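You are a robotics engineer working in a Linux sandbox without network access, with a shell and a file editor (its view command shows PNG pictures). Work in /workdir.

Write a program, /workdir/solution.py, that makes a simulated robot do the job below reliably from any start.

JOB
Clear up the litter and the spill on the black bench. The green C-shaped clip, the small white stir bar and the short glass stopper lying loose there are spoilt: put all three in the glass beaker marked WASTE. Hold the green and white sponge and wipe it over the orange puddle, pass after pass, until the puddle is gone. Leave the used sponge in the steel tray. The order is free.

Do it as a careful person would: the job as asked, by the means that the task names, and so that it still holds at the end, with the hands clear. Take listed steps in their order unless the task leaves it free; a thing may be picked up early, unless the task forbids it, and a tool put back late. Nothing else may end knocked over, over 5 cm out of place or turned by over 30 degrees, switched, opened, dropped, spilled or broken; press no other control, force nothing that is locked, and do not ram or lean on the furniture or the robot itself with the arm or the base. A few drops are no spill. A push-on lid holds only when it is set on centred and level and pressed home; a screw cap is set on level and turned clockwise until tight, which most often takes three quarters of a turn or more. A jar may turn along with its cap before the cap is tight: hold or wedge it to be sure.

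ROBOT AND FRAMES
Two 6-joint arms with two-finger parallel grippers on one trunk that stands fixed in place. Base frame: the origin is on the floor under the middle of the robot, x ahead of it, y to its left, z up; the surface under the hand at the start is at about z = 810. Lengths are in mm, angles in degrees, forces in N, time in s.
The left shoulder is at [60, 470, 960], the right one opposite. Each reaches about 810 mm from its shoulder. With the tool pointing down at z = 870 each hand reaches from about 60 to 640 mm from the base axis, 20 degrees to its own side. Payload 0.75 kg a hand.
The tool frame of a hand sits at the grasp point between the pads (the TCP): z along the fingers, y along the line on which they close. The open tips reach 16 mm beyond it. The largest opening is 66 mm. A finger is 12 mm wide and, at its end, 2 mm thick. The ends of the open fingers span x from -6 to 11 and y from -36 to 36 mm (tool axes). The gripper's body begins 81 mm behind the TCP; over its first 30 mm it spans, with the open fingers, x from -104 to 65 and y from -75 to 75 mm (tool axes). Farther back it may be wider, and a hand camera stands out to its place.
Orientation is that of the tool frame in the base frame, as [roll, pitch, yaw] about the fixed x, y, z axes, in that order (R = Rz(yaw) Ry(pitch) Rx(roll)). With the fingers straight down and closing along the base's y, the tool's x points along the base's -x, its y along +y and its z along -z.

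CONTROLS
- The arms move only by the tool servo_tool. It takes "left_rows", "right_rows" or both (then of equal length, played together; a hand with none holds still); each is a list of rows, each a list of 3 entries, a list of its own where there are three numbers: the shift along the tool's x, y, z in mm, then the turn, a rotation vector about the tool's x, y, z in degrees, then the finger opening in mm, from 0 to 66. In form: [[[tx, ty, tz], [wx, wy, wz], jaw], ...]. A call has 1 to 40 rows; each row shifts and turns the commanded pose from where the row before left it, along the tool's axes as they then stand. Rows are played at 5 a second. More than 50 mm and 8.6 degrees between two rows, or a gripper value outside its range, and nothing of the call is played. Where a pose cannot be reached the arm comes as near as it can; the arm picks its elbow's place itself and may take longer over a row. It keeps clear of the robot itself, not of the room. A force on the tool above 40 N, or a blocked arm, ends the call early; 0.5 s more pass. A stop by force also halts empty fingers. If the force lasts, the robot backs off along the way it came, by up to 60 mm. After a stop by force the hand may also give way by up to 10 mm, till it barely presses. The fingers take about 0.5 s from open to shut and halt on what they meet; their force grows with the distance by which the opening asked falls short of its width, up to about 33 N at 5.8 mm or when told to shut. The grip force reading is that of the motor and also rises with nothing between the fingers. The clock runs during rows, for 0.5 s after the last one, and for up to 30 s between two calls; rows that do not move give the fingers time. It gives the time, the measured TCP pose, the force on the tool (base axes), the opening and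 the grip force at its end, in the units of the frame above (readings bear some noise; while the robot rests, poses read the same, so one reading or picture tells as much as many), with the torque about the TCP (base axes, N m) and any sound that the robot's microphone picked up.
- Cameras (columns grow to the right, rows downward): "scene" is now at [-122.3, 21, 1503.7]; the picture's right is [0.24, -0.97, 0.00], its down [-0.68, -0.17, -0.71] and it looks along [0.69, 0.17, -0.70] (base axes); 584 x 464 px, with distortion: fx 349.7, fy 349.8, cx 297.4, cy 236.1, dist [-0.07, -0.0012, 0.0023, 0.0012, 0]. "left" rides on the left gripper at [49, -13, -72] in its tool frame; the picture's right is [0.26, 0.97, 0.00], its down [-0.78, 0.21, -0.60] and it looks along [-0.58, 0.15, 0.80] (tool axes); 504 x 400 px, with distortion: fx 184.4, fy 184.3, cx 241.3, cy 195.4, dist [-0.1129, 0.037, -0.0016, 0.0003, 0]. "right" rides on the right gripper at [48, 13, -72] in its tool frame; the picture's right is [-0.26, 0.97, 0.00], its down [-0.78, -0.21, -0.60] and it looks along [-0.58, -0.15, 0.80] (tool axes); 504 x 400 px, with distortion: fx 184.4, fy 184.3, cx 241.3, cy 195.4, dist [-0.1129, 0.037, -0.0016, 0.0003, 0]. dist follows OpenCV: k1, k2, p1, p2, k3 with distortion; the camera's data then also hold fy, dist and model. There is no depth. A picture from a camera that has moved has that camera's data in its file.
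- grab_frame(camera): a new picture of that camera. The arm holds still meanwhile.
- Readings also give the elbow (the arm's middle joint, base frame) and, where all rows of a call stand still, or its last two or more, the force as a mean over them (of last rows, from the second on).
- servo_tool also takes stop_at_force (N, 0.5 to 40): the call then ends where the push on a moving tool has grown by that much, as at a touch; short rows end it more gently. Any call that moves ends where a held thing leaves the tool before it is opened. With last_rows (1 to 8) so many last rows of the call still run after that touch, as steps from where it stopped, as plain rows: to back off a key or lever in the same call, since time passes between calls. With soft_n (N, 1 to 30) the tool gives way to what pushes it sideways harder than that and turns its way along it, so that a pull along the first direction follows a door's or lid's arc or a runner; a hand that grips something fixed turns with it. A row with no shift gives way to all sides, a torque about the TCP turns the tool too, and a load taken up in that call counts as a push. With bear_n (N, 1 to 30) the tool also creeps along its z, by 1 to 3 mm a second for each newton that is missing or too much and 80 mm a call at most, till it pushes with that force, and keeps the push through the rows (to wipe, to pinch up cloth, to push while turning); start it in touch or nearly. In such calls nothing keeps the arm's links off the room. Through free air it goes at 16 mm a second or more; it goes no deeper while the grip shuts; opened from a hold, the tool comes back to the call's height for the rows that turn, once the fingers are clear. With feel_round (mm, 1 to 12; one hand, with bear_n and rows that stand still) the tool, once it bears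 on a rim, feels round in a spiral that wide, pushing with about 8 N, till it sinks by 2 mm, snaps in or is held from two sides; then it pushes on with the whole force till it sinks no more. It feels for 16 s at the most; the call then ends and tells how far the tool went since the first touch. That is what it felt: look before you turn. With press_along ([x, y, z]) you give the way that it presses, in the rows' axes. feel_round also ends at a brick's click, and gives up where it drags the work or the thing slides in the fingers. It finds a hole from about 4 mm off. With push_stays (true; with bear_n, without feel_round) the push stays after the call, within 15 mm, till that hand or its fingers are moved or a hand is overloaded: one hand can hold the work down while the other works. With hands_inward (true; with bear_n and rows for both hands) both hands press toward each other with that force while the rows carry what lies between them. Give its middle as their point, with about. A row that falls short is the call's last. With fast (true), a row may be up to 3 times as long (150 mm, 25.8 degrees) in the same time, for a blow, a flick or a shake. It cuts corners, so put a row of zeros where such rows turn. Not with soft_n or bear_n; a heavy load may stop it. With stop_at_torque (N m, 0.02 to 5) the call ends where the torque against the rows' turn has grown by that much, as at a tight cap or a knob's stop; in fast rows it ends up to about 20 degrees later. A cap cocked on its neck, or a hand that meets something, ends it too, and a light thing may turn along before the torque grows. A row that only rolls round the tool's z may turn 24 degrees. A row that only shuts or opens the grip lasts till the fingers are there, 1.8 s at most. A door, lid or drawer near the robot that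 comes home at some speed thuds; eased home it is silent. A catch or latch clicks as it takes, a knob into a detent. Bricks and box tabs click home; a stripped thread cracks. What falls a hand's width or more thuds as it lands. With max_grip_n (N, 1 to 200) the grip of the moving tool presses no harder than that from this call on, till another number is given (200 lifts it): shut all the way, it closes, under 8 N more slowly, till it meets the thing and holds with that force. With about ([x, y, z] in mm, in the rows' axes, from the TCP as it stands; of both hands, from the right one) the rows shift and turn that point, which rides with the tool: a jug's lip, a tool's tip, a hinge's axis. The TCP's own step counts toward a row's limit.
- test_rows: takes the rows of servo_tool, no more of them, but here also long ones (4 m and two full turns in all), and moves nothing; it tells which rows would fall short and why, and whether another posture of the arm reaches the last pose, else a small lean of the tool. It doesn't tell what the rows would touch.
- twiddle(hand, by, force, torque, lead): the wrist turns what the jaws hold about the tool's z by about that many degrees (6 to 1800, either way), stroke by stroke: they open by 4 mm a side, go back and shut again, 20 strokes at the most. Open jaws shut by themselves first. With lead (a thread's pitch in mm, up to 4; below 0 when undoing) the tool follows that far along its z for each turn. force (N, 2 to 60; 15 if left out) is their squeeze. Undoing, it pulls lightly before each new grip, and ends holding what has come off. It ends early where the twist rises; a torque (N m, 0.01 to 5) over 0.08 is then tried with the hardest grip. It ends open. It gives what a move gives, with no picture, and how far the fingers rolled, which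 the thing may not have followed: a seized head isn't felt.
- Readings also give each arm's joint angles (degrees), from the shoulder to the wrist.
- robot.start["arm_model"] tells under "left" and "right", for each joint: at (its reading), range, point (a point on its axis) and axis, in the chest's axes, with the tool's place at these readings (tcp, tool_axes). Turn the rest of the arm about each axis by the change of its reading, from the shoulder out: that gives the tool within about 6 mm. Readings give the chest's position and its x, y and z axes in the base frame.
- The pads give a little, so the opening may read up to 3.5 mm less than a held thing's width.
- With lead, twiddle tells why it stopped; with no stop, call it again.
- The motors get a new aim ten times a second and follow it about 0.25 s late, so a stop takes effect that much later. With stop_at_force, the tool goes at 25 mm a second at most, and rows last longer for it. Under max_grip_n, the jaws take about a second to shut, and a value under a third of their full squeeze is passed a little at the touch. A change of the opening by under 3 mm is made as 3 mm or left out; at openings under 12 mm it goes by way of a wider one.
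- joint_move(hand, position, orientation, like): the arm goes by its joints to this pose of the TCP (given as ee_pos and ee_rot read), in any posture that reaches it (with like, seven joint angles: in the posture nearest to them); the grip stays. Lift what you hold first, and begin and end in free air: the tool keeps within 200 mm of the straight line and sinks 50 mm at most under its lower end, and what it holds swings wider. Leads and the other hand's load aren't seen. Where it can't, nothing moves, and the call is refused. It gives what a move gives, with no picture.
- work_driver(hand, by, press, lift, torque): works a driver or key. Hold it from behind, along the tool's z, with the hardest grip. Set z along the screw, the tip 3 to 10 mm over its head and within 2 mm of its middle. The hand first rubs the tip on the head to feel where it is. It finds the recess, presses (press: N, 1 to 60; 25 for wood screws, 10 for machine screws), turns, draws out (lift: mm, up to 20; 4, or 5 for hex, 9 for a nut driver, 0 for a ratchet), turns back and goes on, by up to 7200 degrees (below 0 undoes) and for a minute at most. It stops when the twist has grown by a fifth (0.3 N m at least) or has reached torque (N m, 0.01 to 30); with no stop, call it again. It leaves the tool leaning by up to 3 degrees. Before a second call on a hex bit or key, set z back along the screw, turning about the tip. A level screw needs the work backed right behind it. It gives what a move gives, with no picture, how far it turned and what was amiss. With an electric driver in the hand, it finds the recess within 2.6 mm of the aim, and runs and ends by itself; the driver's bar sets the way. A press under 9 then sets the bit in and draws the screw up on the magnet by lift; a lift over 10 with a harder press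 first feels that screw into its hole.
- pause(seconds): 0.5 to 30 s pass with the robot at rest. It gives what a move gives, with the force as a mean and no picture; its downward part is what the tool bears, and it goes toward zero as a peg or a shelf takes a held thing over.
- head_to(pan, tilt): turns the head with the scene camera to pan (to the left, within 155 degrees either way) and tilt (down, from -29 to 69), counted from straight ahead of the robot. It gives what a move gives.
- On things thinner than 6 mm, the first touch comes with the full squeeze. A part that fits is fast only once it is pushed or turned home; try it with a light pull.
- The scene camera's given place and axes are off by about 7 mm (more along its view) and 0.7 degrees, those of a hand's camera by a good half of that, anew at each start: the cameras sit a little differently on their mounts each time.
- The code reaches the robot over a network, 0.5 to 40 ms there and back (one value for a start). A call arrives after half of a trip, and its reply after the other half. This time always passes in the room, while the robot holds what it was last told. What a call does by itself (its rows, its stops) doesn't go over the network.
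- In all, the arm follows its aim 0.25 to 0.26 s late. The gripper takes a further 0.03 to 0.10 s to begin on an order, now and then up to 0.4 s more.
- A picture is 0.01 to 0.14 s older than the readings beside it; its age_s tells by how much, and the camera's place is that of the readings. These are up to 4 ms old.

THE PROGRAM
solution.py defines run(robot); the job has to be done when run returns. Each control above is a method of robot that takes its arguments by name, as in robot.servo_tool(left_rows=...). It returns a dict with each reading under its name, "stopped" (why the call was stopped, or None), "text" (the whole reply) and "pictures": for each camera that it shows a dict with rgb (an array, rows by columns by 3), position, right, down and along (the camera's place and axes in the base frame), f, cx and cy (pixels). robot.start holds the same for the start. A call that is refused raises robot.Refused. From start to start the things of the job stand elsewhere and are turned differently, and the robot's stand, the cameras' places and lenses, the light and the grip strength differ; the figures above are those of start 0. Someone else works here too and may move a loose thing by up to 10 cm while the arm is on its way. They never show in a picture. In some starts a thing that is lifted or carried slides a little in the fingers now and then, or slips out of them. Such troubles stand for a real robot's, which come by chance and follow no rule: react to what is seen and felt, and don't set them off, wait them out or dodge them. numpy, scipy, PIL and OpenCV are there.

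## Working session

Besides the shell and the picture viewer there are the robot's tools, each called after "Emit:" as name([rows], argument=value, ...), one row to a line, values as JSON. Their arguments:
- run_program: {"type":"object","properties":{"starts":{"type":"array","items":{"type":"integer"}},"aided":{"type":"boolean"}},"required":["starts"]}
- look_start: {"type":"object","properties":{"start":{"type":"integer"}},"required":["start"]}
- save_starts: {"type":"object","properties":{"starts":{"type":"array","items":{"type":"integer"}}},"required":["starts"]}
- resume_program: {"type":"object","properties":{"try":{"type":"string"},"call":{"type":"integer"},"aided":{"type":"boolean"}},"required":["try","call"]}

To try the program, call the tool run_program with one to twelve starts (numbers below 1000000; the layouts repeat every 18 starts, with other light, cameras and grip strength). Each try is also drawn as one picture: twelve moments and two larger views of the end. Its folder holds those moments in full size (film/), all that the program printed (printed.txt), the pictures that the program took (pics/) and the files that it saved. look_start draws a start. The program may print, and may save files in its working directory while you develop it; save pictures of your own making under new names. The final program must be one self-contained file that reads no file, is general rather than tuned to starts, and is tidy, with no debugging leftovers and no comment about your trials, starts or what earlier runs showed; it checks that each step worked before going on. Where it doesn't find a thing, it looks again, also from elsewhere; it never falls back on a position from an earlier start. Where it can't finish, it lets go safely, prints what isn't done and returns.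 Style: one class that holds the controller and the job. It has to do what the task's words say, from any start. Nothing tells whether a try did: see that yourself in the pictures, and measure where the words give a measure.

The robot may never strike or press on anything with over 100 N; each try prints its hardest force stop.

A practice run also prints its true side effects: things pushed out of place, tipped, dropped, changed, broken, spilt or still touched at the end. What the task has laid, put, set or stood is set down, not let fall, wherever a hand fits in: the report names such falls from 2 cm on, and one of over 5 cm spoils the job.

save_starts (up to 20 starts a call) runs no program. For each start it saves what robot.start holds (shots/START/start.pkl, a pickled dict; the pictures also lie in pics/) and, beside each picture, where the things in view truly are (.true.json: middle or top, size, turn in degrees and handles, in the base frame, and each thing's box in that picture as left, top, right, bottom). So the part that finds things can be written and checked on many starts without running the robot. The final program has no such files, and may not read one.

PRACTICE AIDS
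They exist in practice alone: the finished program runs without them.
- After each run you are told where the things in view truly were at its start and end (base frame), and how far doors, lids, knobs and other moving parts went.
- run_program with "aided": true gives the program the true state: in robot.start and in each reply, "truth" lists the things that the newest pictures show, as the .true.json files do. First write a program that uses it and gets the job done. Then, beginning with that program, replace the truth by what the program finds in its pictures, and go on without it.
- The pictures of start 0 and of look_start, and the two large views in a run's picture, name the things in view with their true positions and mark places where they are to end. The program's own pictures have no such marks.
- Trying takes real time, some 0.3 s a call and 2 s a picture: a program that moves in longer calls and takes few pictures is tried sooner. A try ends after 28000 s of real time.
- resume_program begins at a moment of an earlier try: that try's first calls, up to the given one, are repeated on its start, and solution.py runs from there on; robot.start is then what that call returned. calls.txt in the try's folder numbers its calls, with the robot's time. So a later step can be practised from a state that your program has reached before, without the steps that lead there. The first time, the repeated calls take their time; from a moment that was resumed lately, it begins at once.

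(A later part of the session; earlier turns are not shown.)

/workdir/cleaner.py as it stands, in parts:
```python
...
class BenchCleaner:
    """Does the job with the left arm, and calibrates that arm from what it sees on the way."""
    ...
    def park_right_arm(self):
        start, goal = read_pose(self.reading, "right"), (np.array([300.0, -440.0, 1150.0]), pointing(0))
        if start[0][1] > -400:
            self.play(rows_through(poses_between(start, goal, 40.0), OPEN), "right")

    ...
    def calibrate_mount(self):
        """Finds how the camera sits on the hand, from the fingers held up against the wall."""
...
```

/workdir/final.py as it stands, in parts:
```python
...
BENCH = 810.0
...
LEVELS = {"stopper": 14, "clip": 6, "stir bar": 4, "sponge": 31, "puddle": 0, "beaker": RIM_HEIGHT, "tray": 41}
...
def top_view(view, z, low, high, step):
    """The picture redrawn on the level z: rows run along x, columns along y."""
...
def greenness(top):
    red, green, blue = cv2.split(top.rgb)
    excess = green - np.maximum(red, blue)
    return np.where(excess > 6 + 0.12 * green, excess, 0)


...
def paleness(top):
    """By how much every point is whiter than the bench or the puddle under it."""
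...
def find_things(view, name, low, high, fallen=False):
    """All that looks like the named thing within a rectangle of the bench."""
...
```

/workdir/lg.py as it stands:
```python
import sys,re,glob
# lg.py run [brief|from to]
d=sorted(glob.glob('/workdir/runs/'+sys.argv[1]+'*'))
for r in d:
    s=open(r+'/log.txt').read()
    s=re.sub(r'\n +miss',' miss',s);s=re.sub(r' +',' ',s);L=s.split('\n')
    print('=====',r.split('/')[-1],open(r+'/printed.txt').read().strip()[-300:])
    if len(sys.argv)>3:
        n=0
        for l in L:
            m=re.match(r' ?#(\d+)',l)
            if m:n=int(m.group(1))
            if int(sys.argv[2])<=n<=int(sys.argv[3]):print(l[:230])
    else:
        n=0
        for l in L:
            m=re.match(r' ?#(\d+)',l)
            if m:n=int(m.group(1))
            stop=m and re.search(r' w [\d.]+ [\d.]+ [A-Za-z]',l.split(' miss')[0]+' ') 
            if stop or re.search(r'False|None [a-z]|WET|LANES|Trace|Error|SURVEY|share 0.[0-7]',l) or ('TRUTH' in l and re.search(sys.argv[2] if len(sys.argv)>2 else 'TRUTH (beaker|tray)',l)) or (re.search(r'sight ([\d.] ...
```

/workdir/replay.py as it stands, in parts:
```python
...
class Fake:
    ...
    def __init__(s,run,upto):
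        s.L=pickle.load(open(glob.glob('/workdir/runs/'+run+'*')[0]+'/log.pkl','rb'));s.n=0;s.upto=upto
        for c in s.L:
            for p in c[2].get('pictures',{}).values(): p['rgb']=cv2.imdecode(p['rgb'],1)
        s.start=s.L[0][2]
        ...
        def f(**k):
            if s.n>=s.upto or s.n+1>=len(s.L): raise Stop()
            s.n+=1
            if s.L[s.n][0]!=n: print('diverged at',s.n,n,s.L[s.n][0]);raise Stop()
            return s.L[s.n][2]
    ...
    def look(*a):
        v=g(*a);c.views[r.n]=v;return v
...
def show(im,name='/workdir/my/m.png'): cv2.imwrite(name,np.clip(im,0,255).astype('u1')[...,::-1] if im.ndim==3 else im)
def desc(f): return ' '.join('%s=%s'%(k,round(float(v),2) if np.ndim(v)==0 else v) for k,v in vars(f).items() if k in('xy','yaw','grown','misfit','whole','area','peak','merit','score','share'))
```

Emit:
run_program(starts=[103,26,1,9,14], aided=true)

```text
start 103: the program ran to its end; ended at 1227 s after 753 calls; force stops 0; side effects: sponge tipped; spare stopper broken; sponge was dropped, not set down; picture: runs/023_start103/film.png
truly, at the start (base frame, mm): joint clip middle [315.0, 107.0, 816.0], turned 94.0 degrees; waste beaker middle [494.0, 256.0, 863.0], turned 99.0 degrees; stir bar middle [405.0, 79.0, 814.0], turned 168.0 degrees; glass stopper middle [259.0, 77.0, 828.0], turned 91.0 degrees; sponge middle [294.0, 209.0, 826.0]; steel tray top [305.0, -150.0, 813.0], turned -90.0 degrees; drying frame middle [520.0, -722.0, 928.0], turned -90.0 degrees; record sheet middle [525.0, 525.0, 810.0], its own corners [[382.0, 638.0, 810.0], [371.0, 428.0, 810.0], [668.0, 412.0, 810.0], [679.0, 622.0, 810.0]], 100% lying open; crystallising dish middle [765.0, 468.0, 1156.0], turned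 -153.0 degrees; wide-mouth bottle middle [740.0, 360.0, 917.0], turned -130.0 degrees; calculator 0 key middle [521.0, 73.0, 826.0], slid to -0.0 (shut 0.0, open 2.0); calculator 1 key middle [545.0, 70.0, 828.0], slid to -0.0 (shut 0.0, open 2.0); calculator point key middle [517.0, 44.0, 826.0], slid to -0.0 (shut 0.0, open 2.0); calculator 2 key middle [540.0, 41.0, 828.0], slid to -0.0 (shut 0.0, open 2.0); calculator 7 key middle [591.0, 64.0, 832.0], slid to -0.0 (shut 0.0, open 2.0); measuring cylinder middle [735.0, 482.0, 890.0], turned -130.0 degrees
truly, at the end (base frame, mm): joint clip middle [348.0, 53.0, 824.0], turned -153.0 degrees; waste beaker middle [494.0, 256.0, 863.0], turned 99.0 degrees; stir bar middle [488.0, 259.0, 818.0], turned 154.0 degrees; sponge middle [367.0, -12.0, 842.0]; steel tray top [300.0, -182.0, 813.0], turned -96.0 degrees; calculator equals key middle [513.0, 15.0, 826.0], slid to -0.0 (shut 0.0, open 2.0); calculator plus key middle [509.0, -14.0, 826.0], slid to -0.0 (shut 0.0, open 2.0); calculator 0 key middle [521.0, 73.0, 826.0], slid to -0.0 (shut 0.0, open 2.0); calculator 3 key middle [536.0, 12.0, 828.0], slid to -0.0 (shut 0.0, open 2.0); calculator 2 key middle [540.0, 41.0, 828.0], slid to -0.0 (shut 0.0, open 2.0); calculator minus key middle [532.0, -17.0, 828.0], slid to -0.0 (shut 0.0, open 2.0); calculator 1 key middle [545.0, 70.0, 828.0], slid to -0.0 (shut 0.0, open 2.0); calculator 6 key middle [560.0, 9.0, 830.0], slid to -0.0 (shut 0.0, open 2.0); calculator 5 key middle [564.0, 38.0, 830.0], slid to -0.0 (shut 0.0, open 2.0); calculator times key middle [555.0, -20.0, 830.0], slid to -0.0 (shut 0.0, open 2.0); calculator 9 key middle [583.0, 6.0, 832.0], slid to -0.0 (shut 0.0, open 2.0)
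truly, parts that move: calculator 0 key slides from 0 (shut) to 2 (open) mm: -0 at the start, -0 to -0 on the way, -0 at the end; calculator 1 key slides from 0 (shut) to 2 (open) mm: -0 at the start, -0 to -0 on the way, -0 at the end; calculator point key slides from 0 (shut) to 2 (open) mm: -0 at the start, -0 to -0 on the way, -0 at the end; calculator 2 key slides from 0 (shut) to 2 (open) mm: -0 at the start, -0 to -0 on the way, -0 at the end; calculator 7 key slides from 0 (shut) to 2 (open) mm: -0 at the start, -0 to -0 on the way, -0 at the end; calculator 5 key slides from 0 (shut) to 2 (open) mm: -0 at the start, -0 to -0 on the way, -0 at the end; calculator equals key slides from 0 (shut) to 2 (open) mm: -0 at the start, -0 to -0 on the way, -0 at the end; calculator 3 key slides from 0 (shut) to 2 (open) mm: -0 at the start, -0 to -0 on the way, -0 at the end
DROP stopper from [379. 164. 991.] to [250.0, 58.0, 824.0] tilt 101 top None # 36
DROP clip from [338. 139. 988.] to [383.0, 54.0, 824.0] tilt 90 top None # 69
DROP stir bar from [421. 106. 987.] to [414.0, 104.0, 814.0] tilt 145 top None # 116
DROP stopper from [255.  54. 988.] to [7947.0, -161341.0, -59985.0] tilt 33 top None # 219
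DROP sponge from [ 365.   -8. 1000.] to [360.0, -3.0, 826.0] tilt None top 842.0 # 394
DROP sponge from [366. -10. 997.] to [367.0, -12.0, 842.0] tilt None top 875.0 # 500
DROP clip from [399.  69. 854.] to [348.0, 53.0, 824.0] tilt 90 top None # 564
Not done: the stopper is not known to be in the beaker; the clip is not known to be in the beaker; the sponge is not in the tray

start 26: the program ran to its end; ended at 1011 s after 645 calls; force stops 0; side effects: sponge tipped; joint clip on the floor; spare stopper broken; sponge was dropped, not set down; picture: runs/023_start26/film.png
truly, at the start (base frame, mm): joint clip middle [294.0, 90.0, 816.0], turned -147.0 degrees; waste beaker middle [573.0, 211.0, 863.0], turned -140.0 degrees; stir bar middle [324.0, 144.0, 814.0], turned -69.0 degrees; glass stopper middle [425.0, 72.0, 828.0], turned -33.0 degrees; sponge middle [361.0, 319.0, 826.0]; steel tray top [305.0, -150.0, 813.0], turned -90.0 degrees; record sheet middle [525.0, 525.0, 810.0], its own corners [[382.0, 638.0, 810.0], [371.0, 428.0, 810.0], [668.0, 412.0, 810.0], [679.0, 622.0, 810.0]], 100% lying open; drying frame middle [520.0, -722.0, 928.0], turned -90.0 degrees; crystallising dish middle [765.0, 468.0, 1156.0], turned -153.0 degrees; wide-mouth bottle middle [740.0, 360.0, 917.0], turned -130.0 degrees; calculator 0 key middle [521.0, 73.0, 826.0], slid to -0.0 (shut 0.0, open 2.0); measuring cylinder middle [735.0, 482.0, 890.0], turned -130.0 degrees
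truly, at the end (base frame, mm): waste beaker middle [573.0, 211.0, 863.0], turned -139.0 degrees; glass stopper middle [7939.0, -161364.0, -60002.0], turned -43.0 degrees; sponge middle [388.0, 25.0, 842.0]; steel tray top [305.0, -150.0, 813.0], turned -90.0 degrees; calculator 0 key middle [521.0, 73.0, 826.0], slid to -0.0 (shut 0.0, open 2.0); calculator point key middle [517.0, 44.0, 826.0], slid to -0.0 (shut 0.0, open 2.0); calculator equals key middle [513.0, 15.0, 826.0], slid to -0.0 (shut 0.0, open 2.0); calculator 1 key middle [545.0, 70.0, 828.0], slid to -0.0 (shut 0.0, open 2.0); calculator plus key middle [509.0, -14.0, 826.0], slid to -0.0 (shut 0.0, open 2.0); calculator 2 key middle [540.0, 41.0, 828.0], slid to -0.0 (shut 0.0, open 2.0); steel tray middle [305.0, -150.0, 831.0], turned -90.0 degrees; calculator 3 key middle [536.0, 12.0, 828.0], slid to -0.0 (shut 0.0, open 2.0); drying frame middle [520.0, -722.0, 928.0], turned -90.0 degrees; calculator 4 key middle [568.0, 67.0, 830.0], slid to -0.0 (shut 0.0, open 2.0); calculator minus key middle [532.0, -17.0, 828.0], slid to -0.0 (shut 0.0, open 2.0); calculator 5 key middle [564.0, 38.0, 830.0], slid to -0.0 (shut 0.0, open 2.0)
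truly, parts that move: calculator 0 key slides from 0 (shut) to 2 (open) mm: -0 at the start, -0 to -0 on the way, -0 at the end; calculator 1 key slides from 0 (shut) to 2 (open) mm: -0 at the start, -0 to -0 on the way, -0 at the end; calculator point key slides from 0 (shut) to 2 (open) mm: -0 at the start, -0 to -0 on the way, -0 at the end; calculator 4 key slides from 0 (shut) to 2 (open) mm: -0 at the start, -0 to -0 on the way, -0 at the end; calculator 2 key slides from 0 (shut) to 2 (open) mm: -0 at the start, -0 to -0 on the way, -0 at the end; calculator 7 key slides from 0 (shut) to 2 (open) mm: -0 at the start, -0 to -0 on the way, -0 at the end; calculator 5 key slides from 0 (shut) to 2 (open) mm: -0 at the start, -0 to -0 on the way, -0 at the end; calculator equals key slides from 0 (shut) to 2 (open) mm: -0 at the start, -0 to -0 on the way, -0 at the end
DROP stopper from [424.  72. 869.] to [384.0, 105.0, 824.0] tilt 101 top None # 37
DROP clip from [361. 115. 988.] to [335.0, 324.0, 14.0] tilt 90 top None # 73
DROP stir bar from [321. 146. 857.] to [326.0, 129.0, 814.0] tilt 154 top None # 113
DROP stopper from [467. 148. 987.] to [413.0, 188.0, 824.0] tilt 101 top None # 159
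DROP sponge from [397.  88. 983.] to [406.0, 82.0, 826.0] tilt None top 842.0 # 318
DROP sponge from [365.  -2. 996.] to [388.0, 25.0, 842.0] tilt None top 875.0 # 369
DROP stopper from [534. 227. 988.] to [7939.0, -161364.0, -60002.0] tilt 97 top None # 621
Not done: the stopper is not known to be in the beaker; the clip is not known to be in the beaker; the sponge is not in the tray

start 1: the program ran to its end; ended at 1342 s after 840 calls; force stops 0; side effects: sponge was dropped, not set down; picture: runs/023_start1/film.png
truly, at the start (base frame, mm): joint clip middle [323.0, 141.0, 816.0], turned -177.0 degrees; waste beaker middle [440.0, 337.0, 863.0], turned 144.0 degrees; stir bar middle [277.0, 87.0, 814.0], turned 111.0 degrees; glass stopper middle [428.0, 9.0, 828.0], turned -29.0 degrees; sponge middle [265.0, 291.0, 826.0]; steel tray top [305.0, -150.0, 813.0], turned -90.0 degrees; drying frame middle [520.0, -722.0, 928.0], turned -90.0 degrees; calculator 0 key middle [521.0, 73.0, 826.0], slid to -0.0 (shut 0.0, open 2.0); record sheet middle [525.0, 525.0, 810.0], its own corners [[382.0, 638.0, 810.0], [371.0, 428.0, 810.0], [668.0, 412.0, 810.0], [679.0, 622.0, 810.0]], 100% lying open; calculator 1 key middle [545.0, 70.0, 828.0], slid to -0.0 (shut 0.0, open 2.0); calculator point key middle [517.0, 44.0, 826.0], slid to -0.0 (shut 0.0, open 2.0); calculator 2 key middle [540.0, 41.0, 828.0], slid to -0.0 (shut 0.0, open 2.0); calculator 7 key middle [591.0, 64.0, 832.0], slid to -0.0 (shut 0.0, open 2.0); wide-mouth bottle middle [740.0, 360.0, 917.0], turned -130.0 degrees; calculator equals key middle [513.0, 15.0, 826.0], slid to -0.0 (shut 0.0, open 2.0); crystallising dish middle [765.0, 468.0, 1156.0], turned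 -153.0 degrees
truly, at the end (base frame, mm): joint clip middle [317.0, -21.0, 816.0], turned -180.0 degrees; waste beaker middle [440.0, 337.0, 863.0], turned 144.0 degrees; stir bar middle [246.0, -11.0, 814.0], turned -51.0 degrees; glass stopper middle [317.0, 75.0, 828.0], turned 113.0 degrees; sponge middle [282.0, -131.0, 830.0]; steel tray top [304.0, -147.0, 813.0], turned -90.0 degrees; calculator 0 key middle [521.0, 73.0, 826.0], slid to -0.0 (shut 0.0, open 2.0); calculator point key middle [517.0, 44.0, 826.0], slid to -0.0 (shut 0.0, open 2.0); calculator equals key middle [513.0, 15.0, 826.0], slid to -0.0 (shut 0.0, open 2.0); calculator 1 key middle [545.0, 70.0, 828.0], slid to -0.0 (shut 0.0, open 2.0); calculator plus key middle [509.0, -14.0, 826.0], slid to -0.0 (shut 0.0, open 2.0); calculator 2 key middle [540.0, 41.0, 828.0], slid to -0.0 (shut 0.0, open 2.0); calculator 3 key middle [536.0, 12.0, 828.0], slid to -0.0 (shut 0.0, open 2.0); steel tray middle [304.0, -147.0, 831.0], turned -90.0 degrees; calculator 4 key middle [568.0, 67.0, 830.0], slid to -0.0 (shut 0.0, open 2.0); calculator minus key middle [532.0, -17.0, 828.0], slid to -0.0 (shut 0.0, open 2.0)
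truly, parts that move: calculator 0 key slides from 0 (shut) to 2 (open) mm: -0 at the start, -0 to -0 on the way, -0 at the end; calculator 1 key slides from 0 (shut) to 2 (open) mm: -0 at the start, -0 to -0 on the way, -0 at the end; calculator point key slides from 0 (shut) to 2 (open) mm: -0 at the start, -0 to -0 on the way, -0 at the end; calculator 2 key slides from 0 (shut) to 2 (open) mm: -0 at the start, -0 to -0 on the way, -0 at the end; calculator 7 key slides from 0 (shut) to 2 (open) mm: -0 at the start, -0 to -0 on the way, -0 at the end; calculator equals key slides from 0 (shut) to 2 (open) mm: -0 at the start, -0 to -0 on the way, -0 at the end; calculator 3 key slides from 0 (shut) to 2 (open) mm: -0 at the start, -0 to -0 on the way, -0 at the end; calculator 6 key slides from 0 (shut) to 2 (open) mm: -0 at the start, -0 to -0 on the way, -0 at the end
DROP stopper from [431.  19. 871.] to [421.0, 24.0, 828.0] tilt 0 top None # 35
DROP clip from [325. 149. 989.] to [311.0, 96.0, 816.0] tilt 0 top None # 68
DROP stir bar from [277.  92. 988.] to [289.0, 53.0, 814.0] tilt 20 top None # 104
DROP stopper from [428. 202. 992.] to [303.0, 31.0, 824.0] tilt 101 top None # 140
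DROP stopper from [300.  43. 861.] to [321.0, 73.0, 828.0] tilt 180 top None # 186
DROP sponge from [373.  25. 986.] to [353.0, 21.0, 826.0] tilt None top 842.0 # 389
DROP sponge from [391.  77. 986.] to [396.0, 29.0, 826.0] tilt None top 842.0 # 450
Not done: the stopper is not known to be in the beaker; the clip is not known to be in the beaker; the stir bar is not known to be in the beaker

start 9: the program ran to its end; ended at 836 s after 533 calls; force stops 4, the hardest at 48 N; side effects: sponge tipped; sponge was dropped, not set down; joint clip was dropped, not set down; picture: runs/023_start9/film.png
truly, at the start (base frame, mm): joint clip middle [304.0, 208.0, 816.0], turned 69.0 degrees; waste beaker middle [605.0, 268.0, 863.0], turned -18.0 degrees; stir bar middle [371.0, 134.0, 814.0], turned 126.0 degrees; glass stopper middle [452.0, 83.0, 828.0], turned -117.0 degrees; sponge middle [344.0, 408.0, 826.0]; steel tray top [355.0, -100.0, 813.0], turned -90.0 degrees; drying frame middle [570.0, -672.0, 928.0], turned -90.0 degrees
truly, at the end (base frame, mm): joint clip middle [199.0, 300.0, 466.0], turned 16.0 degrees; waste beaker middle [630.0, 262.0, 863.0], turned -13.0 degrees; sponge middle [495.0, 141.0, 826.0]; steel tray top [355.0, -100.0, 813.0], turned -90.0 degrees; steel tray middle [355.0, -100.0, 831.0], turned -90.0 degrees; calculator point key middle [567.0, 94.0, 826.0], slid to -0.0 (shut 0.0, open 2.0); calculator equals key middle [563.0, 65.0, 826.0], slid to -0.0 (shut 0.0, open 2.0); drying frame middle [570.0, -672.0, 928.0], turned -90.0 degrees; calculator plus key middle [559.0, 36.0, 826.0], slid to -0.0 (shut 0.0, open 2.0); calculator 3 key middle [586.0, 62.0, 828.0], slid to -0.0 (shut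 0.0, open 2.0); calculator minus key middle [582.0, 33.0, 828.0], slid to -0.0 (shut 0.0, open 2.0); calculator 6 key middle [610.0, 59.0, 830.0], slid to -0.0 (shut 0.0, open 2.0); calculator times key middle [605.0, 30.0, 830.0], slid to -0.0 (shut 0.0, open 2.0); calculator 9 key middle [633.0, 56.0, 832.0], slid to -0.0 (shut 0.0, open 2.0); calculator divide key middle [629.0, 27.0, 832.0], slid to -0.0 (shut 0.0, open 2.0); glass rod middle [570.0, -75.0, 813.0], turned -156.0 degrees
truly, parts that move: calculator 0 key slides from 0 (shut) to 2 (open) mm: -0 at the start, -0 to -0 on the way, -0 at the end; calculator 1 key slides from 0 (shut) to 2 (open) mm: -0 at the start, -0 to -0 on the way, -0 at the end; calculator point key slides from 0 (shut) to 2 (open) mm: -0 at the start, -0 to -0 on the way, -0 at the end; calculator 2 key slides from 0 (shut) to 2 (open) mm: -0 at the start, -0 to -0 on the way, -0 at the end; calculator equals key slides from 0 (shut) to 2 (open) mm: -0 at the start, -0 to -0 on the way, -0 at the end; calculator 3 key slides from 0 (shut) to 2 (open) mm: -0 at the start, -0 to -0 on the way, -0 at the end; calculator plus key slides from 0 (shut) to 2 (open) mm: -0 at the start, -0 to -0 on the way, -0 at the end; calculator 6 key slides from 0 (shut) to 2 (open) mm: -0 at the start, -0 to -0 on the way, -0 at the end
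DROP stopper from [449.  83. 868.] to [390.0, 147.0, 824.0] tilt 101 top None # 36
DROP clip from [301. 213. 866.] to [199.0, 300.0, 466.0] tilt 0 top None # 86
DROP sponge from [421.  66. 984.] to [499.0, 139.0, 826.0] tilt None top 842.0 # 229
DROP stopper from [444. 107. 989.] to [553.0, 274.0, 823.0] tilt 101 top None # 292
DROP stopper from [576. 269. 990.] to [623.0, 379.0, 824.0] tilt 101 top None # 393
DROP stir bar from [422.  74. 990.] to [428.0, 78.0, 814.0] tilt 98 top None # 468
Not done: the clip is not known to be in the beaker; the puddle is not wiped up; the sponge is not in the tray

start 14: the program ran to its end; ended at 954 s after 615 calls; force stops 0; side effects: spare stopper on the floor; sponge was dropped, not set down; picture: runs/023_start14/film.png
truly, at the start (base frame, mm): joint clip middle [278.0, 258.0, 816.0], turned 111.0 degrees; waste beaker middle [480.0, 337.0, 863.0], turned 31.0 degrees; stir bar middle [273.0, 178.0, 814.0], turned -22.0 degrees; glass stopper middle [425.0, 69.0, 828.0], turned 150.0 degrees; sponge middle [341.0, 342.0, 826.0]; steel tray top [305.0, -100.0, 813.0], turned -90.0 degrees; drying frame middle [520.0, -672.0, 928.0], turned -90.0 degrees; calculator 0 key middle [521.0, 123.0, 826.0], slid to -0.0 (shut 0.0, open 2.0); calculator 1 key middle [545.0, 120.0, 828.0], slid to -0.0 (shut 0.0, open 2.0); calculator point key middle [517.0, 94.0, 826.0], slid to -0.0 (shut 0.0, open 2.0)
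truly, at the end (base frame, mm): joint clip middle [487.0, 350.0, 820.0], turned 51.0 degrees; waste beaker middle [480.0, 337.0, 863.0], turned 31.0 degrees; stir bar middle [495.0, 318.0, 818.0], turned -180.0 degrees; sponge middle [302.0, -88.0, 830.0]; steel tray top [305.0, -100.0, 813.0], turned -90.0 degrees; calculator 0 key middle [521.0, 123.0, 826.0], slid to -0.0 (shut 0.0, open 2.0); calculator point key middle [517.0, 94.0, 826.0], slid to -0.0 (shut 0.0, open 2.0); calculator equals key middle [513.0, 65.0, 826.0], slid to -0.0 (shut 0.0, open 2.0); steel tray middle [305.0, -100.0, 831.0], turned -90.0 degrees; calculator plus key middle [509.0, 36.0, 826.0], slid to -0.0 (shut 0.0, open 2.0); calculator 1 key middle [545.0, 120.0, 828.0], slid to -0.0 (shut 0.0, open 2.0); calculator 2 key middle [540.0, 91.0, 828.0], slid to -0.0 (shut 0.0, open 2.0); calculator 3 key middle [536.0, 62.0, 828.0], slid to -0.0 (shut 0.0, open 2.0); drying frame middle [520.0, -672.0, 928.0], turned -90.0 degrees; calculator minus key middle [532.0, 33.0, 828.0], slid to -0.0 (shut 0.0, open 2.0); calculator 5 key middle [564.0, 88.0, 830.0], slid to -0.0 (shut 0.0, open 2.0)
truly, parts that move: calculator 0 key slides from 0 (shut) to 2 (open) mm: -0 at the start, -0 to -0 on the way, -0 at the end; calculator 1 key slides from 0 (shut) to 2 (open) mm: -0 at the start, -0 to -0 on the way, -0 at the end; calculator point key slides from 0 (shut) to 2 (open) mm: -0 at the start, -0 to -0 on the way, -0 at the end; calculator 4 key slides from 0 (shut) to 2 (open) mm: -0 at the start, -0 to -0 on the way, -0 at the end; calculator 2 key slides from 0 (shut) to 2 (open) mm: -0 at the start, -0 to -0 on the way, -0 at the end; calculator 7 key slides from 0 (shut) to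 2 (open) mm: -0 at the start, -0 to -0 on the way, -0 at the end; calculator equals key slides from 0 (shut) to 2 (open) mm: -0 at the start, -0 to -0 on the way, -0 at the end; calculator 5 key slides from 0 (shut) to 2 (open) mm: -0 at the start, -0 to -0 on the way, -0 at the end
DROP stopper from [437. 148. 990.] to [475.0, -32.0, 828.0] tilt 0 top None # 36
DROP clip from [286. 263. 992.] to [251.0, 338.0, 816.0] tilt 0 top None # 71
DROP stir bar from [281. 187. 988.] to [287.0, 189.0, 814.0] tilt 1 top None # 104
DROP stopper from [470.  -8. 987.] to [477.0, -9.0, 828.0] tilt 0 top None # 136
DROP stopper from [470. 187. 993.] to [387.0, 230.0, 824.0] tilt 101 top None # 171
DROP clip from [372. 337. 992.] to [405.0, 331.0, 816.0] tilt 180 top None # 213
DROP sponge from [383. 121. 997.] to [419.0, 139.0, 826.0] tilt None top 842.0 # 377
DROP sponge from [420. 208. 994.] to [459.0, 193.0, 826.0] tilt None top 842.0 # 434
Not done: the stopper is not known to be in the beaker
```

```bash
cd /workdir && for s in 103 26 1 9 14; do python3 lg.py 023_start$s'/' 'TRUTH (beaker|tray)' 2>/dev/null| grep -v -E "DROP|^=====|Not done" | sed -E 's/ grain.*//; s/SURVEY.*views/S/; s/ rays.*//' | tr '\n' ';' | cut -c1-1900; echo; echo; done
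```

```text
(no output)
```

```bash
cd /workdir && sed -i "s#d=sorted(glob.glob('/workdir/runs/'+sys.argv\[1\]+'\*'))#d=glob.glob('/workdir/runs/'+sys.argv[1]) or sorted(glob.glob('/workdir/runs/'+sys.argv[1]+'*'))#" lg.py; for s in 103 26 1 9 14; do python3 lg.py 023_start$s 'TRUTH (beaker|tray)' | grep -v -E "DROP|^=====|Not done|attempt False|880" | sed -E 's/ grain.*//; s/SURVEY.*views/S/; s/ rays.*//; s/ +/ /g; s/\. / /g; s/ F \[.*stopped/ stopped/' | cut -c1-90 | tr '\n' ';' | cut -c1-1700; echo; echo; done
```

```text
14 S 4;14 WET 5949.0 [411.4 170.2];46 S 5;46 WET 6576.75 [407.5 164.9];89 S 10;89 WET 6873.75 [408.2 164.4];139 S 11;139 WET 6961.5 [408.4 162.8];146 sight None fallen stopper [255.9 55.8];146 < pick False;168 S 10;168 WET 7011.0 [408.3 163 ];175 sight None fallen stopper [256.1 55.6];175 < pick False;187 S 5;187 WET 7062.75 [408.1 162.4];192 sight 41.2 fallen stopper [214.6 54.6];197 sight 40.6 fallen stopper [255.2 55.9];245 S 13;245 WET 6999.75 [408.1 162.4];299 S 12;299 WET 6822.0 [407.2 162.4];327 WET 9330.75 [405.9 162.9];327 LANES [11, 10, 10, 9] [60, 60, 60, 60] lean 17;389 WET 0.0 ;420 S 13;420 WET 0.0 ;434 TRUTH tray [ 305 -150 813.] -> [ 304 -153 813.] tilt None;435 TRUTH tray [ 304 -153 813.] -> [ 303 -160 813.] tilt None;437 TRUTH tray [ 303 -161 813.] -> [ 301 -171 813.] tilt None;442 FLAT False [(np.float64(15.5), 4.2)];443 #443 t675 9 [356.9 -9.8 866.7] stopped in row 1 (left hand): the held thing left the t;444 < straddle False;444 < pick False;468 S 10;468 WET 0.0 ;485 TRUTH tray [ 301 -172 813.] -> [ 301 -177 813.] tilt None;486 TRUTH tray [ 301 -177 813.] -> [ 300 -180 813.] tilt None;495 WET 0.0 ;524 S 12;524 WET 0.0 ;544 S 10;544 WET 0.0 ;592 S 13;592 WET 0.0 ;595 sight None clip [360.2 45.8];597 sight None clip [360.2 45.8];597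 < pick False;623 S 12;623 WET 0.0 ;626 sight None clip [359.5 46.6];628 sight None clip [359.5 46.6];628 < pick False;657 S 13;657 WET 0.0 ;660 sight None clip [359.6 45.8];662 sight None clip [359.6 45.8];662 < pick False;691 S 13;691 WET 0.0 ;694 sight None clip [359.3 46.7];696 sight None clip [359.3 46.7];696 < pick False;722 S 11;722 WET 0.0 ;725 sight None clip [359.2 46.9];727 sight None clip [359.2 46.9];727 < pick Fa


14 S 4;14 WET 7557.75 [408.3 162.3];48 S 4;48 WET 7733.25 [409.6 163.7];91 S 9;91 WET 7287.75 [406.6 164.8];135 S 9;135 WET 7263.0 [406.7 164.7];184 S 12;184 WET 7067.25 [405 162.2];237 S 11;237 WET 7078.5 [405.1 162.1];265 WET 7110.0 [405.3 161.8];265 LANES [16, 10, 11] [0, 0, 0] lean 16;313 WET 0.0 ;336 S 9;336 WET 0.0 ;364 WET 0.0 ;387 S 9;387 WET 0.0 ;405 S 9;405 WET 0.0 ;408 sight None fallen stopper [488.7 239 ];412 sight None fallen stopper [488.6 238.9];412 < pick False;432 S 9;432 WET 0.0 ;435 sight None fallen stopper [488.2 239.5];439 sight None fallen stopper [488.7 238.7];439 < pick False;459 S 9;459 WET 0.0 ;462 sight None fallen stopper [488.7 239.7];466 sight None fallen stopper [488.9 239.1];466 < pick False;487 S 9;487 WET 0.0 ;490 sight None fallen stopper [489 239.7];494 sight None fallen stopper [488.8 239.1];494 < pick False;516 S 9;516 WET 0.0 ;519 sight None fallen stopper [488.5 240.3];523 sight None fallen stopper [488.9 239.4];523 < pick False;544 S 9;544 WET 0.0 ;547 sight None fallen stopper [489 239.8];551 sight None fallen stopper [489.1 239.4];551 < pick False;571 S 9;571 WET 0.0 ;574 sight None fallen stopper [488.8 239.9];578 sight 92.0 fallen stopper [472.3 149.5];583 sight 93.0 fallen stopper [488.1 241.2];588 sight None fallen stopper [488.1 241.2];592 sight 101.5 stopper [473.6 139.5];597 sight 102.6 fallen stopper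 [488.3 241 ];600 sight None fallen stopper [488.3 241 ];645 S 12;645 WET 0.0 ;


16 S 5;16 WET 7492.5 [405.7 173.1];45 S 4;45 WET 7301.25 [404.2 172.8];76 S 4;76 WET 7254.0 [406.3 173.2];113 S 4;113 WET 7312.5 [405.2 173.5];167 S 13;167 WET 7335.0 [405.8 172.1];207 S 9;207 WET 7292.25 [404.8 171.2];210 sight None stopper [325.2 80.6];212 sight None stopper [325.2 80.6];212 < pick False;241 S 13;241 WET 7366.5 [404.5 171.2];244 sight None stopper [324.8 80.8];246 sight None stopper [324.8 80.8];246 < pick False;275 S 13;275 WET 7380.0 [404.7 171.8];278 sight None stopper [325.8 81 ];280 sight None stopper [325.8 81 ];280 < pick False;310 S 13;310 WET 7395.75 [404.4 171.9];337 WET 7312.5 [404.2 171.7];337 LANES [15, 12, 10] [-30, -30, -30] lean 16;384 WET 0.0 ;416 S 13;416 WET 0.0 ;444 WET 0.0 ;476 S 13;476 WET 0.0 ;503 WET 0.0 ;507 sight None tray [ 306.8 -147.9];515 TRUTH tray [ 305 -150 813.] -> [ 304 -147 813.] tilt None;548 S 13;548 WET 0.0 ;565 S 8;565 WET 0.0 ;568 sight None stopper [321.1 82.9];570 sight None stopper [321.1 82.9];570 < pick False;600 S 13;600 WET 0.0 ;603 sight None stopper [321.7 82.3];605 sight None stopper [321.7 82.3];605 < pick False;636 S 13;636 WET 0.0 ;639 sight None stopper [321.4 82.6];641 sight None stopper [321.4 82.6];641 < pick False;670 S 13;670 WET 0.0 ;673 sight None stopper [321.8 83.3];675 sight None stopper [321.8 83.3];675 < pick False;704 S 12;704 WET 0.0 ;707 sight None stopper [321.2 83.1];709 sight None stopper [321.2 83.1];709 < pick False;738 S 13;738 WET 0.0 ;741 sight None stopper [320.7 83.3];743 sight None stopper [320.7 83.3];743 < pick False;772 S 13;772 WET 0.0 ;775 sight None stopper [320.6 82.5];777 sight None stopper [320.6 82.5];777 < pick False;806 S 13;806 WET 0.0 ;809 sight None stopper [


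14 S 4;14 WET 7188.75 [452.1 209.6];64 S 13;64 WET 7206.75 [459.7 212.2];114 S 13;114 WET 7263.0 [459 212.3];117 sight None fallen stopper [394.1 144.8];119 sight None fallen stopper [394.1 144.8];119 < pick False;147 S 13;147 WET 7143.75 [459.2 212.9];175 WET 7229.25 [458.8 212.8];175 LANES [17, 10, 12] [0, 0, 0] lean 16;224 WET 0.0 ;249 S 10;249 WET 0.0 ;269 S 10;269 WET 90.0 [491.5 215.3];312 S 10;312 WET 173.25 [503.6 200.7];315 TRUTH beaker [605 268 863.] -> [610 267 863.] tilt 0;317 sight None fallen stopper [558 269.9];317 < pick False;342 S 11;342 WET 60.75 [519.7 199.5];346 #346 t555 3 [554.6 274.4 930.1] stopped in row 3 (left hand): the force on the tool pa;347 sight None fallen stopper [558.7 269.7];347 < pick False;369 S 10;369 WET 144.0 [489.2 193.8];372 TRUTH beaker [612 267 863.] -> [616 266 863.] tilt 0;374 TRUTH beaker [616 266 863.] -> [621 265 863.] tilt 0;375 #375 t606 3 [559.4 272 925.4] stopped in row 3 (left hand): the force on the tool pass;376 TRUTH beaker [621 265 863.] -> [625 264 863.] tilt 0;378 #378 t608 3 [564.4 270.2 922.6] stopped in row 2 (left hand): the force on the tool pa;413 S 10;413 WET 20.25 [510.2 216 ];413 TRUTH beaker [627 264 863.] -> [ 930 299 1167.] tilt 0;414 TRUTH beaker [ 930 299 1167.] -> [627 264 863.] tilt 0;439 TRUTH beaker [627 264 863.] -> [630 262 863.] tilt 0;486 S 9;486 WET 38.25 [513.5 216.5];509 #509 t801 2 [626 267.4 928.7] stopped in row 2 (left hand): the force on the tool pass;533 S 9;533 WET 33.75 [500.9 198.1];


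14 S 4;14 WET 7168.5 [398.7 209.7];46 S 5;46 WET 7249.5 [400.2 213.9];81 S 5;81 WET 7269.75 [399 214.3];114 S 5;114 WET 7323.75 [398.7 215.5];144 S 4;144 WET 7341.75 [398.5 216.1];147 sight 5.4 stopper [471.4 -9.6];191 S 10;191 WET 7429.5 [398.2 215.9];231 S 9;231 WET 7391.25 [397.9 216.1];234 sight None fallen stopper [379.7 230.2];236 sight None fallen stopper [379.7 230.2];236 < pick False;260 S 11;260 WET 7458.75 [398.1 216.2];308 S 9;308 WET 7481.25 [398.7 216.8];335 WET 7580.25 [398.9 216.7];335 LANES [7] [-115] lean 16;353 WET 5825.25 [395.1 223.9];353 LANES [7] [-115] lean 16;372 WET 4104.0 [390.8 236.5];372 LANES [] [] lean 16;372 < wipe False;385 S 4;385 WET 1188.0 [382.6 234.6];412 WET 4079.25 [390.5 236.2];412 LANES [5] [115] lean 18;429 WET 4194.0 [385.7 234 ];429 LANES [] [] lean 18;429 < wipe False;454 S 10;454 WET 3728.25 [386.5 234.7];481 WET 4275.0 [385.5 235.2];481 LANES [11, 12] [30, 30] lean 18;511 WET 0.0 ;548 S 10;548 WET 0.0 ;566 S 9;566 WET 0.0 ;615 S 9;615 WET 0.0 ;
```

```bash
cd /workdir && cat > recl.py <<'EOF'
from replay import *
import re
def load(run):
    """A controller calibrated as in the run's log; c.view(n) gives the view of call n."""
    r=Fake(run,9999);c=BenchCleaner(r);L=r.L;errs=[];n=0
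    for l in open('runs/'+run+'/log.txt'):
        m=re.match(r' *#(\d+)',l)
        if m:n=int(m[1])
        if l.startswith('SURVEY'): errs.append((n,np.array(re.search(r'errors \[(.*)\]',l)[1].split(),float)))
    c.park_right_arm();c.reading=r.head_to();c.calibrate_mount()
    def view(n):
        r.n=n-1;c.reading=[x[2] for x in L[:n] if 'left_ee_pos' in x[2] and x[0]!='grab_frame'][-1]
        c.errors=([e for k,e in errs if k<=n] or [errs[0][1]])[-1]
        return c.look(L[n][1]['camera'])
    def truth(n,name):
        N={'clip':'joint clip','stopper':'glass stopper','beaker':'waste beaker'}
        for x in L[n::-1]:
            for t in x[2].get('truth',[]):
                if t['name']==N.get(name,name): return t
    c.view,c.truth,c.L=view,truth,L
    return c
EOF
cat > t_fall.py <<'EOF'
from recl import *
cases=[('023_start103',146,'stopper'),('023_start103',175,'stopper'),('023_start26',408,'stopper'),('023_start26',412,'stopper'),('023_start9',117,'stopper'),('023_start9',119,'stopper'),('023_start14',234,'stopper'),('023_start14',236,'stopper'),('023_start1',210,'stopper'),('023_start1',212,'stopper'),('023_start103',595,'clip'),('023_start103',597,'clip')]
C={};ims=[]
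for run,n,name in cases:
    c=C[run]=C.get(run) or load(run);v=c.view(n);t=c.truth(n,name);xy=np.array(t['centre'][:2])
    print(run,n,t['centre'],t.get('tilt'),[f.kind+' '+desc(f) for f in find_things(v,name,xy-90,xy+90,True) if np.linalg.norm(f.xy-xy)<30])
    top=top_view(v,BENCH+LEVELS[name],xy-48,xy+48,0.75);p=paleness(top) if name!='clip' else greenness(top)
    a=np.clip(top.rgb*1.6,0,255);b=np.repeat(np.clip(p*3+(p>0)*60,0,255)[...,None],3,2);b[~top.free]=(60,0,0)
    im=np.vstack([a,b]).astype('u1').copy();cv2.putText(im,str(n),(3,15),0,0.5,(255,255,0),1);ims.append(im)
show(np.hstack(ims))
EOF
python3 t_fall.py
```

```text
023_start103 146 [250.0, 58.0, 824.0] 101 []
023_start103 175 [250.0, 58.0, 824.0] 101 []
023_start26 408 [485.0, 240.0, 824.0] 101 ['stopper xy=[487.1 235.8] yaw=84.43 grown=-1.54 whole=1.0 misfit=1.36', 'fallen stopper xy=[487.6 233.2] yaw=272.09 grown=-3.56 whole=1.0 misfit=1.1']
023_start26 412 [485.0, 240.0, 824.0] 101 ['stopper xy=[492.2 264.7] yaw=195.0 grown=-10.74 whole=1.0 misfit=5.66', 'fallen stopper xy=[488.8 260.8] yaw=175.51 grown=-10.33 whole=1.0 misfit=2.26', 'stopper xy=[486.1 241.8] yaw=80.22 grown=-9.61 whole=1.0 misfit=2.65', 'fallen stopper xy=[488.4 231.5] yaw=268.6 grown=-5.83 whole=1.0 misfit=0.79']
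023_start9 117 [390.0, 147.0, 824.0] 101 ['stopper xy=[387.6 141.3] yaw=-154.37 grown=8.66 whole=1.0 misfit=1.86', 'fallen stopper xy=[385.5 141.4] yaw=212.11 grown=4.21 whole=1.0 misfit=1.38']
023_start9 119 [390.0, 147.0, 824.0] 101 ['stopper xy=[386.9 142.6] yaw=154.47 grown=7.61 whole=1.0 misfit=2.01', 'fallen stopper xy=[385.7 142.2] yaw=211.46 grown=4.03 whole=1.0 misfit=1.56']
023_start14 234 [387.0, 230.0, 824.0] 101 ['stopper xy=[382.9 230.8] yaw=-172.5 grown=4.1 whole=1.0 misfit=2.64', 'fallen stopper xy=[380.4 230.5] yaw=186.53 grown=-0.58 whole=1.0 misfit=1.51']
023_start14 236 [387.0, 230.0, 824.0] 101 ['stopper xy=[382.7 230.8] yaw=-165.0 grown=3.61 whole=1.0 misfit=2.56', 'fallen stopper xy=[380.9 230.9] yaw=185.01 grown=-0.35 whole=1.0 misfit=1.59']Traceback (most recent call last):
  File "/workdir/t_fall.py", line 5, in <module>
    c=C[run]=C.get(run) or load(run);v=c.view(n);t=c.truth(n,name);xy=np.array(t['centre'][:2])
                                       ~~~~~~^^^
  File "/workdir/recl.py", line 14, in view
    return c.look(L[n][1]['camera'])
                  ~~~~~~~^^^^^^^^^^
KeyError: 'camera'
```

View /workdir/my/m.png

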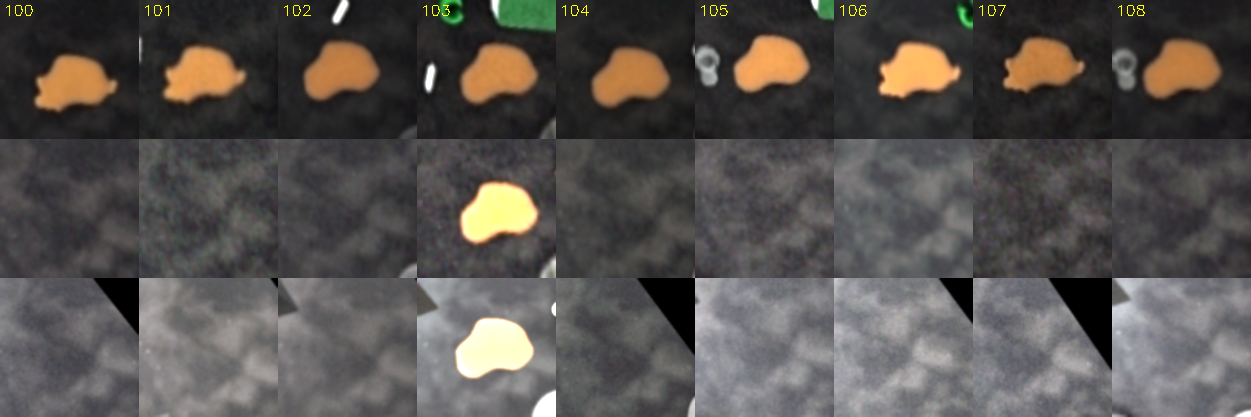

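```bash
cd /workdir && sed -i "s#open(glob.glob('/workdir/runs/'+run+'\*')\[0\]#open(sorted(glob.glob('/workdir/runs/'+run+'*'))[0]#" replay.py && python3 t_fall.py | tail -4
```

```text
023_start1 210 [321.0, 73.0, 828.0] 180 ['stopper xy=[325.9  71.9] yaw=95.19 grown=1.19 whole=1.0 misfit=1.67', 'fallen stopper xy=[327.1  72.2] yaw=1.45 grown=-2.18 whole=1.0 misfit=2.53']
023_start1 212 [321.0, 73.0, 828.0] 180 ['stopper xy=[326.2  71.1] yaw=109.16 grown=0.43 whole=1.0 misfit=2.31', 'fallen stopper xy=[325.6  71.9] yaw=121.34 grown=-2.02 whole=1.0 misfit=2.55']
023_start103 595 [348.0, 53.0, 824.0] 90 ['clip xy=[353.8  50.7] yaw=-64.8 grown=-0.07 whole=1.0 misfit=2.54']
023_start103 597 [348.0, 53.0, 824.0] 90 ['clip xy=[353.7  50.2] yaw=116.76 grown=0.21 whole=1.0 misfit=2.22']
```

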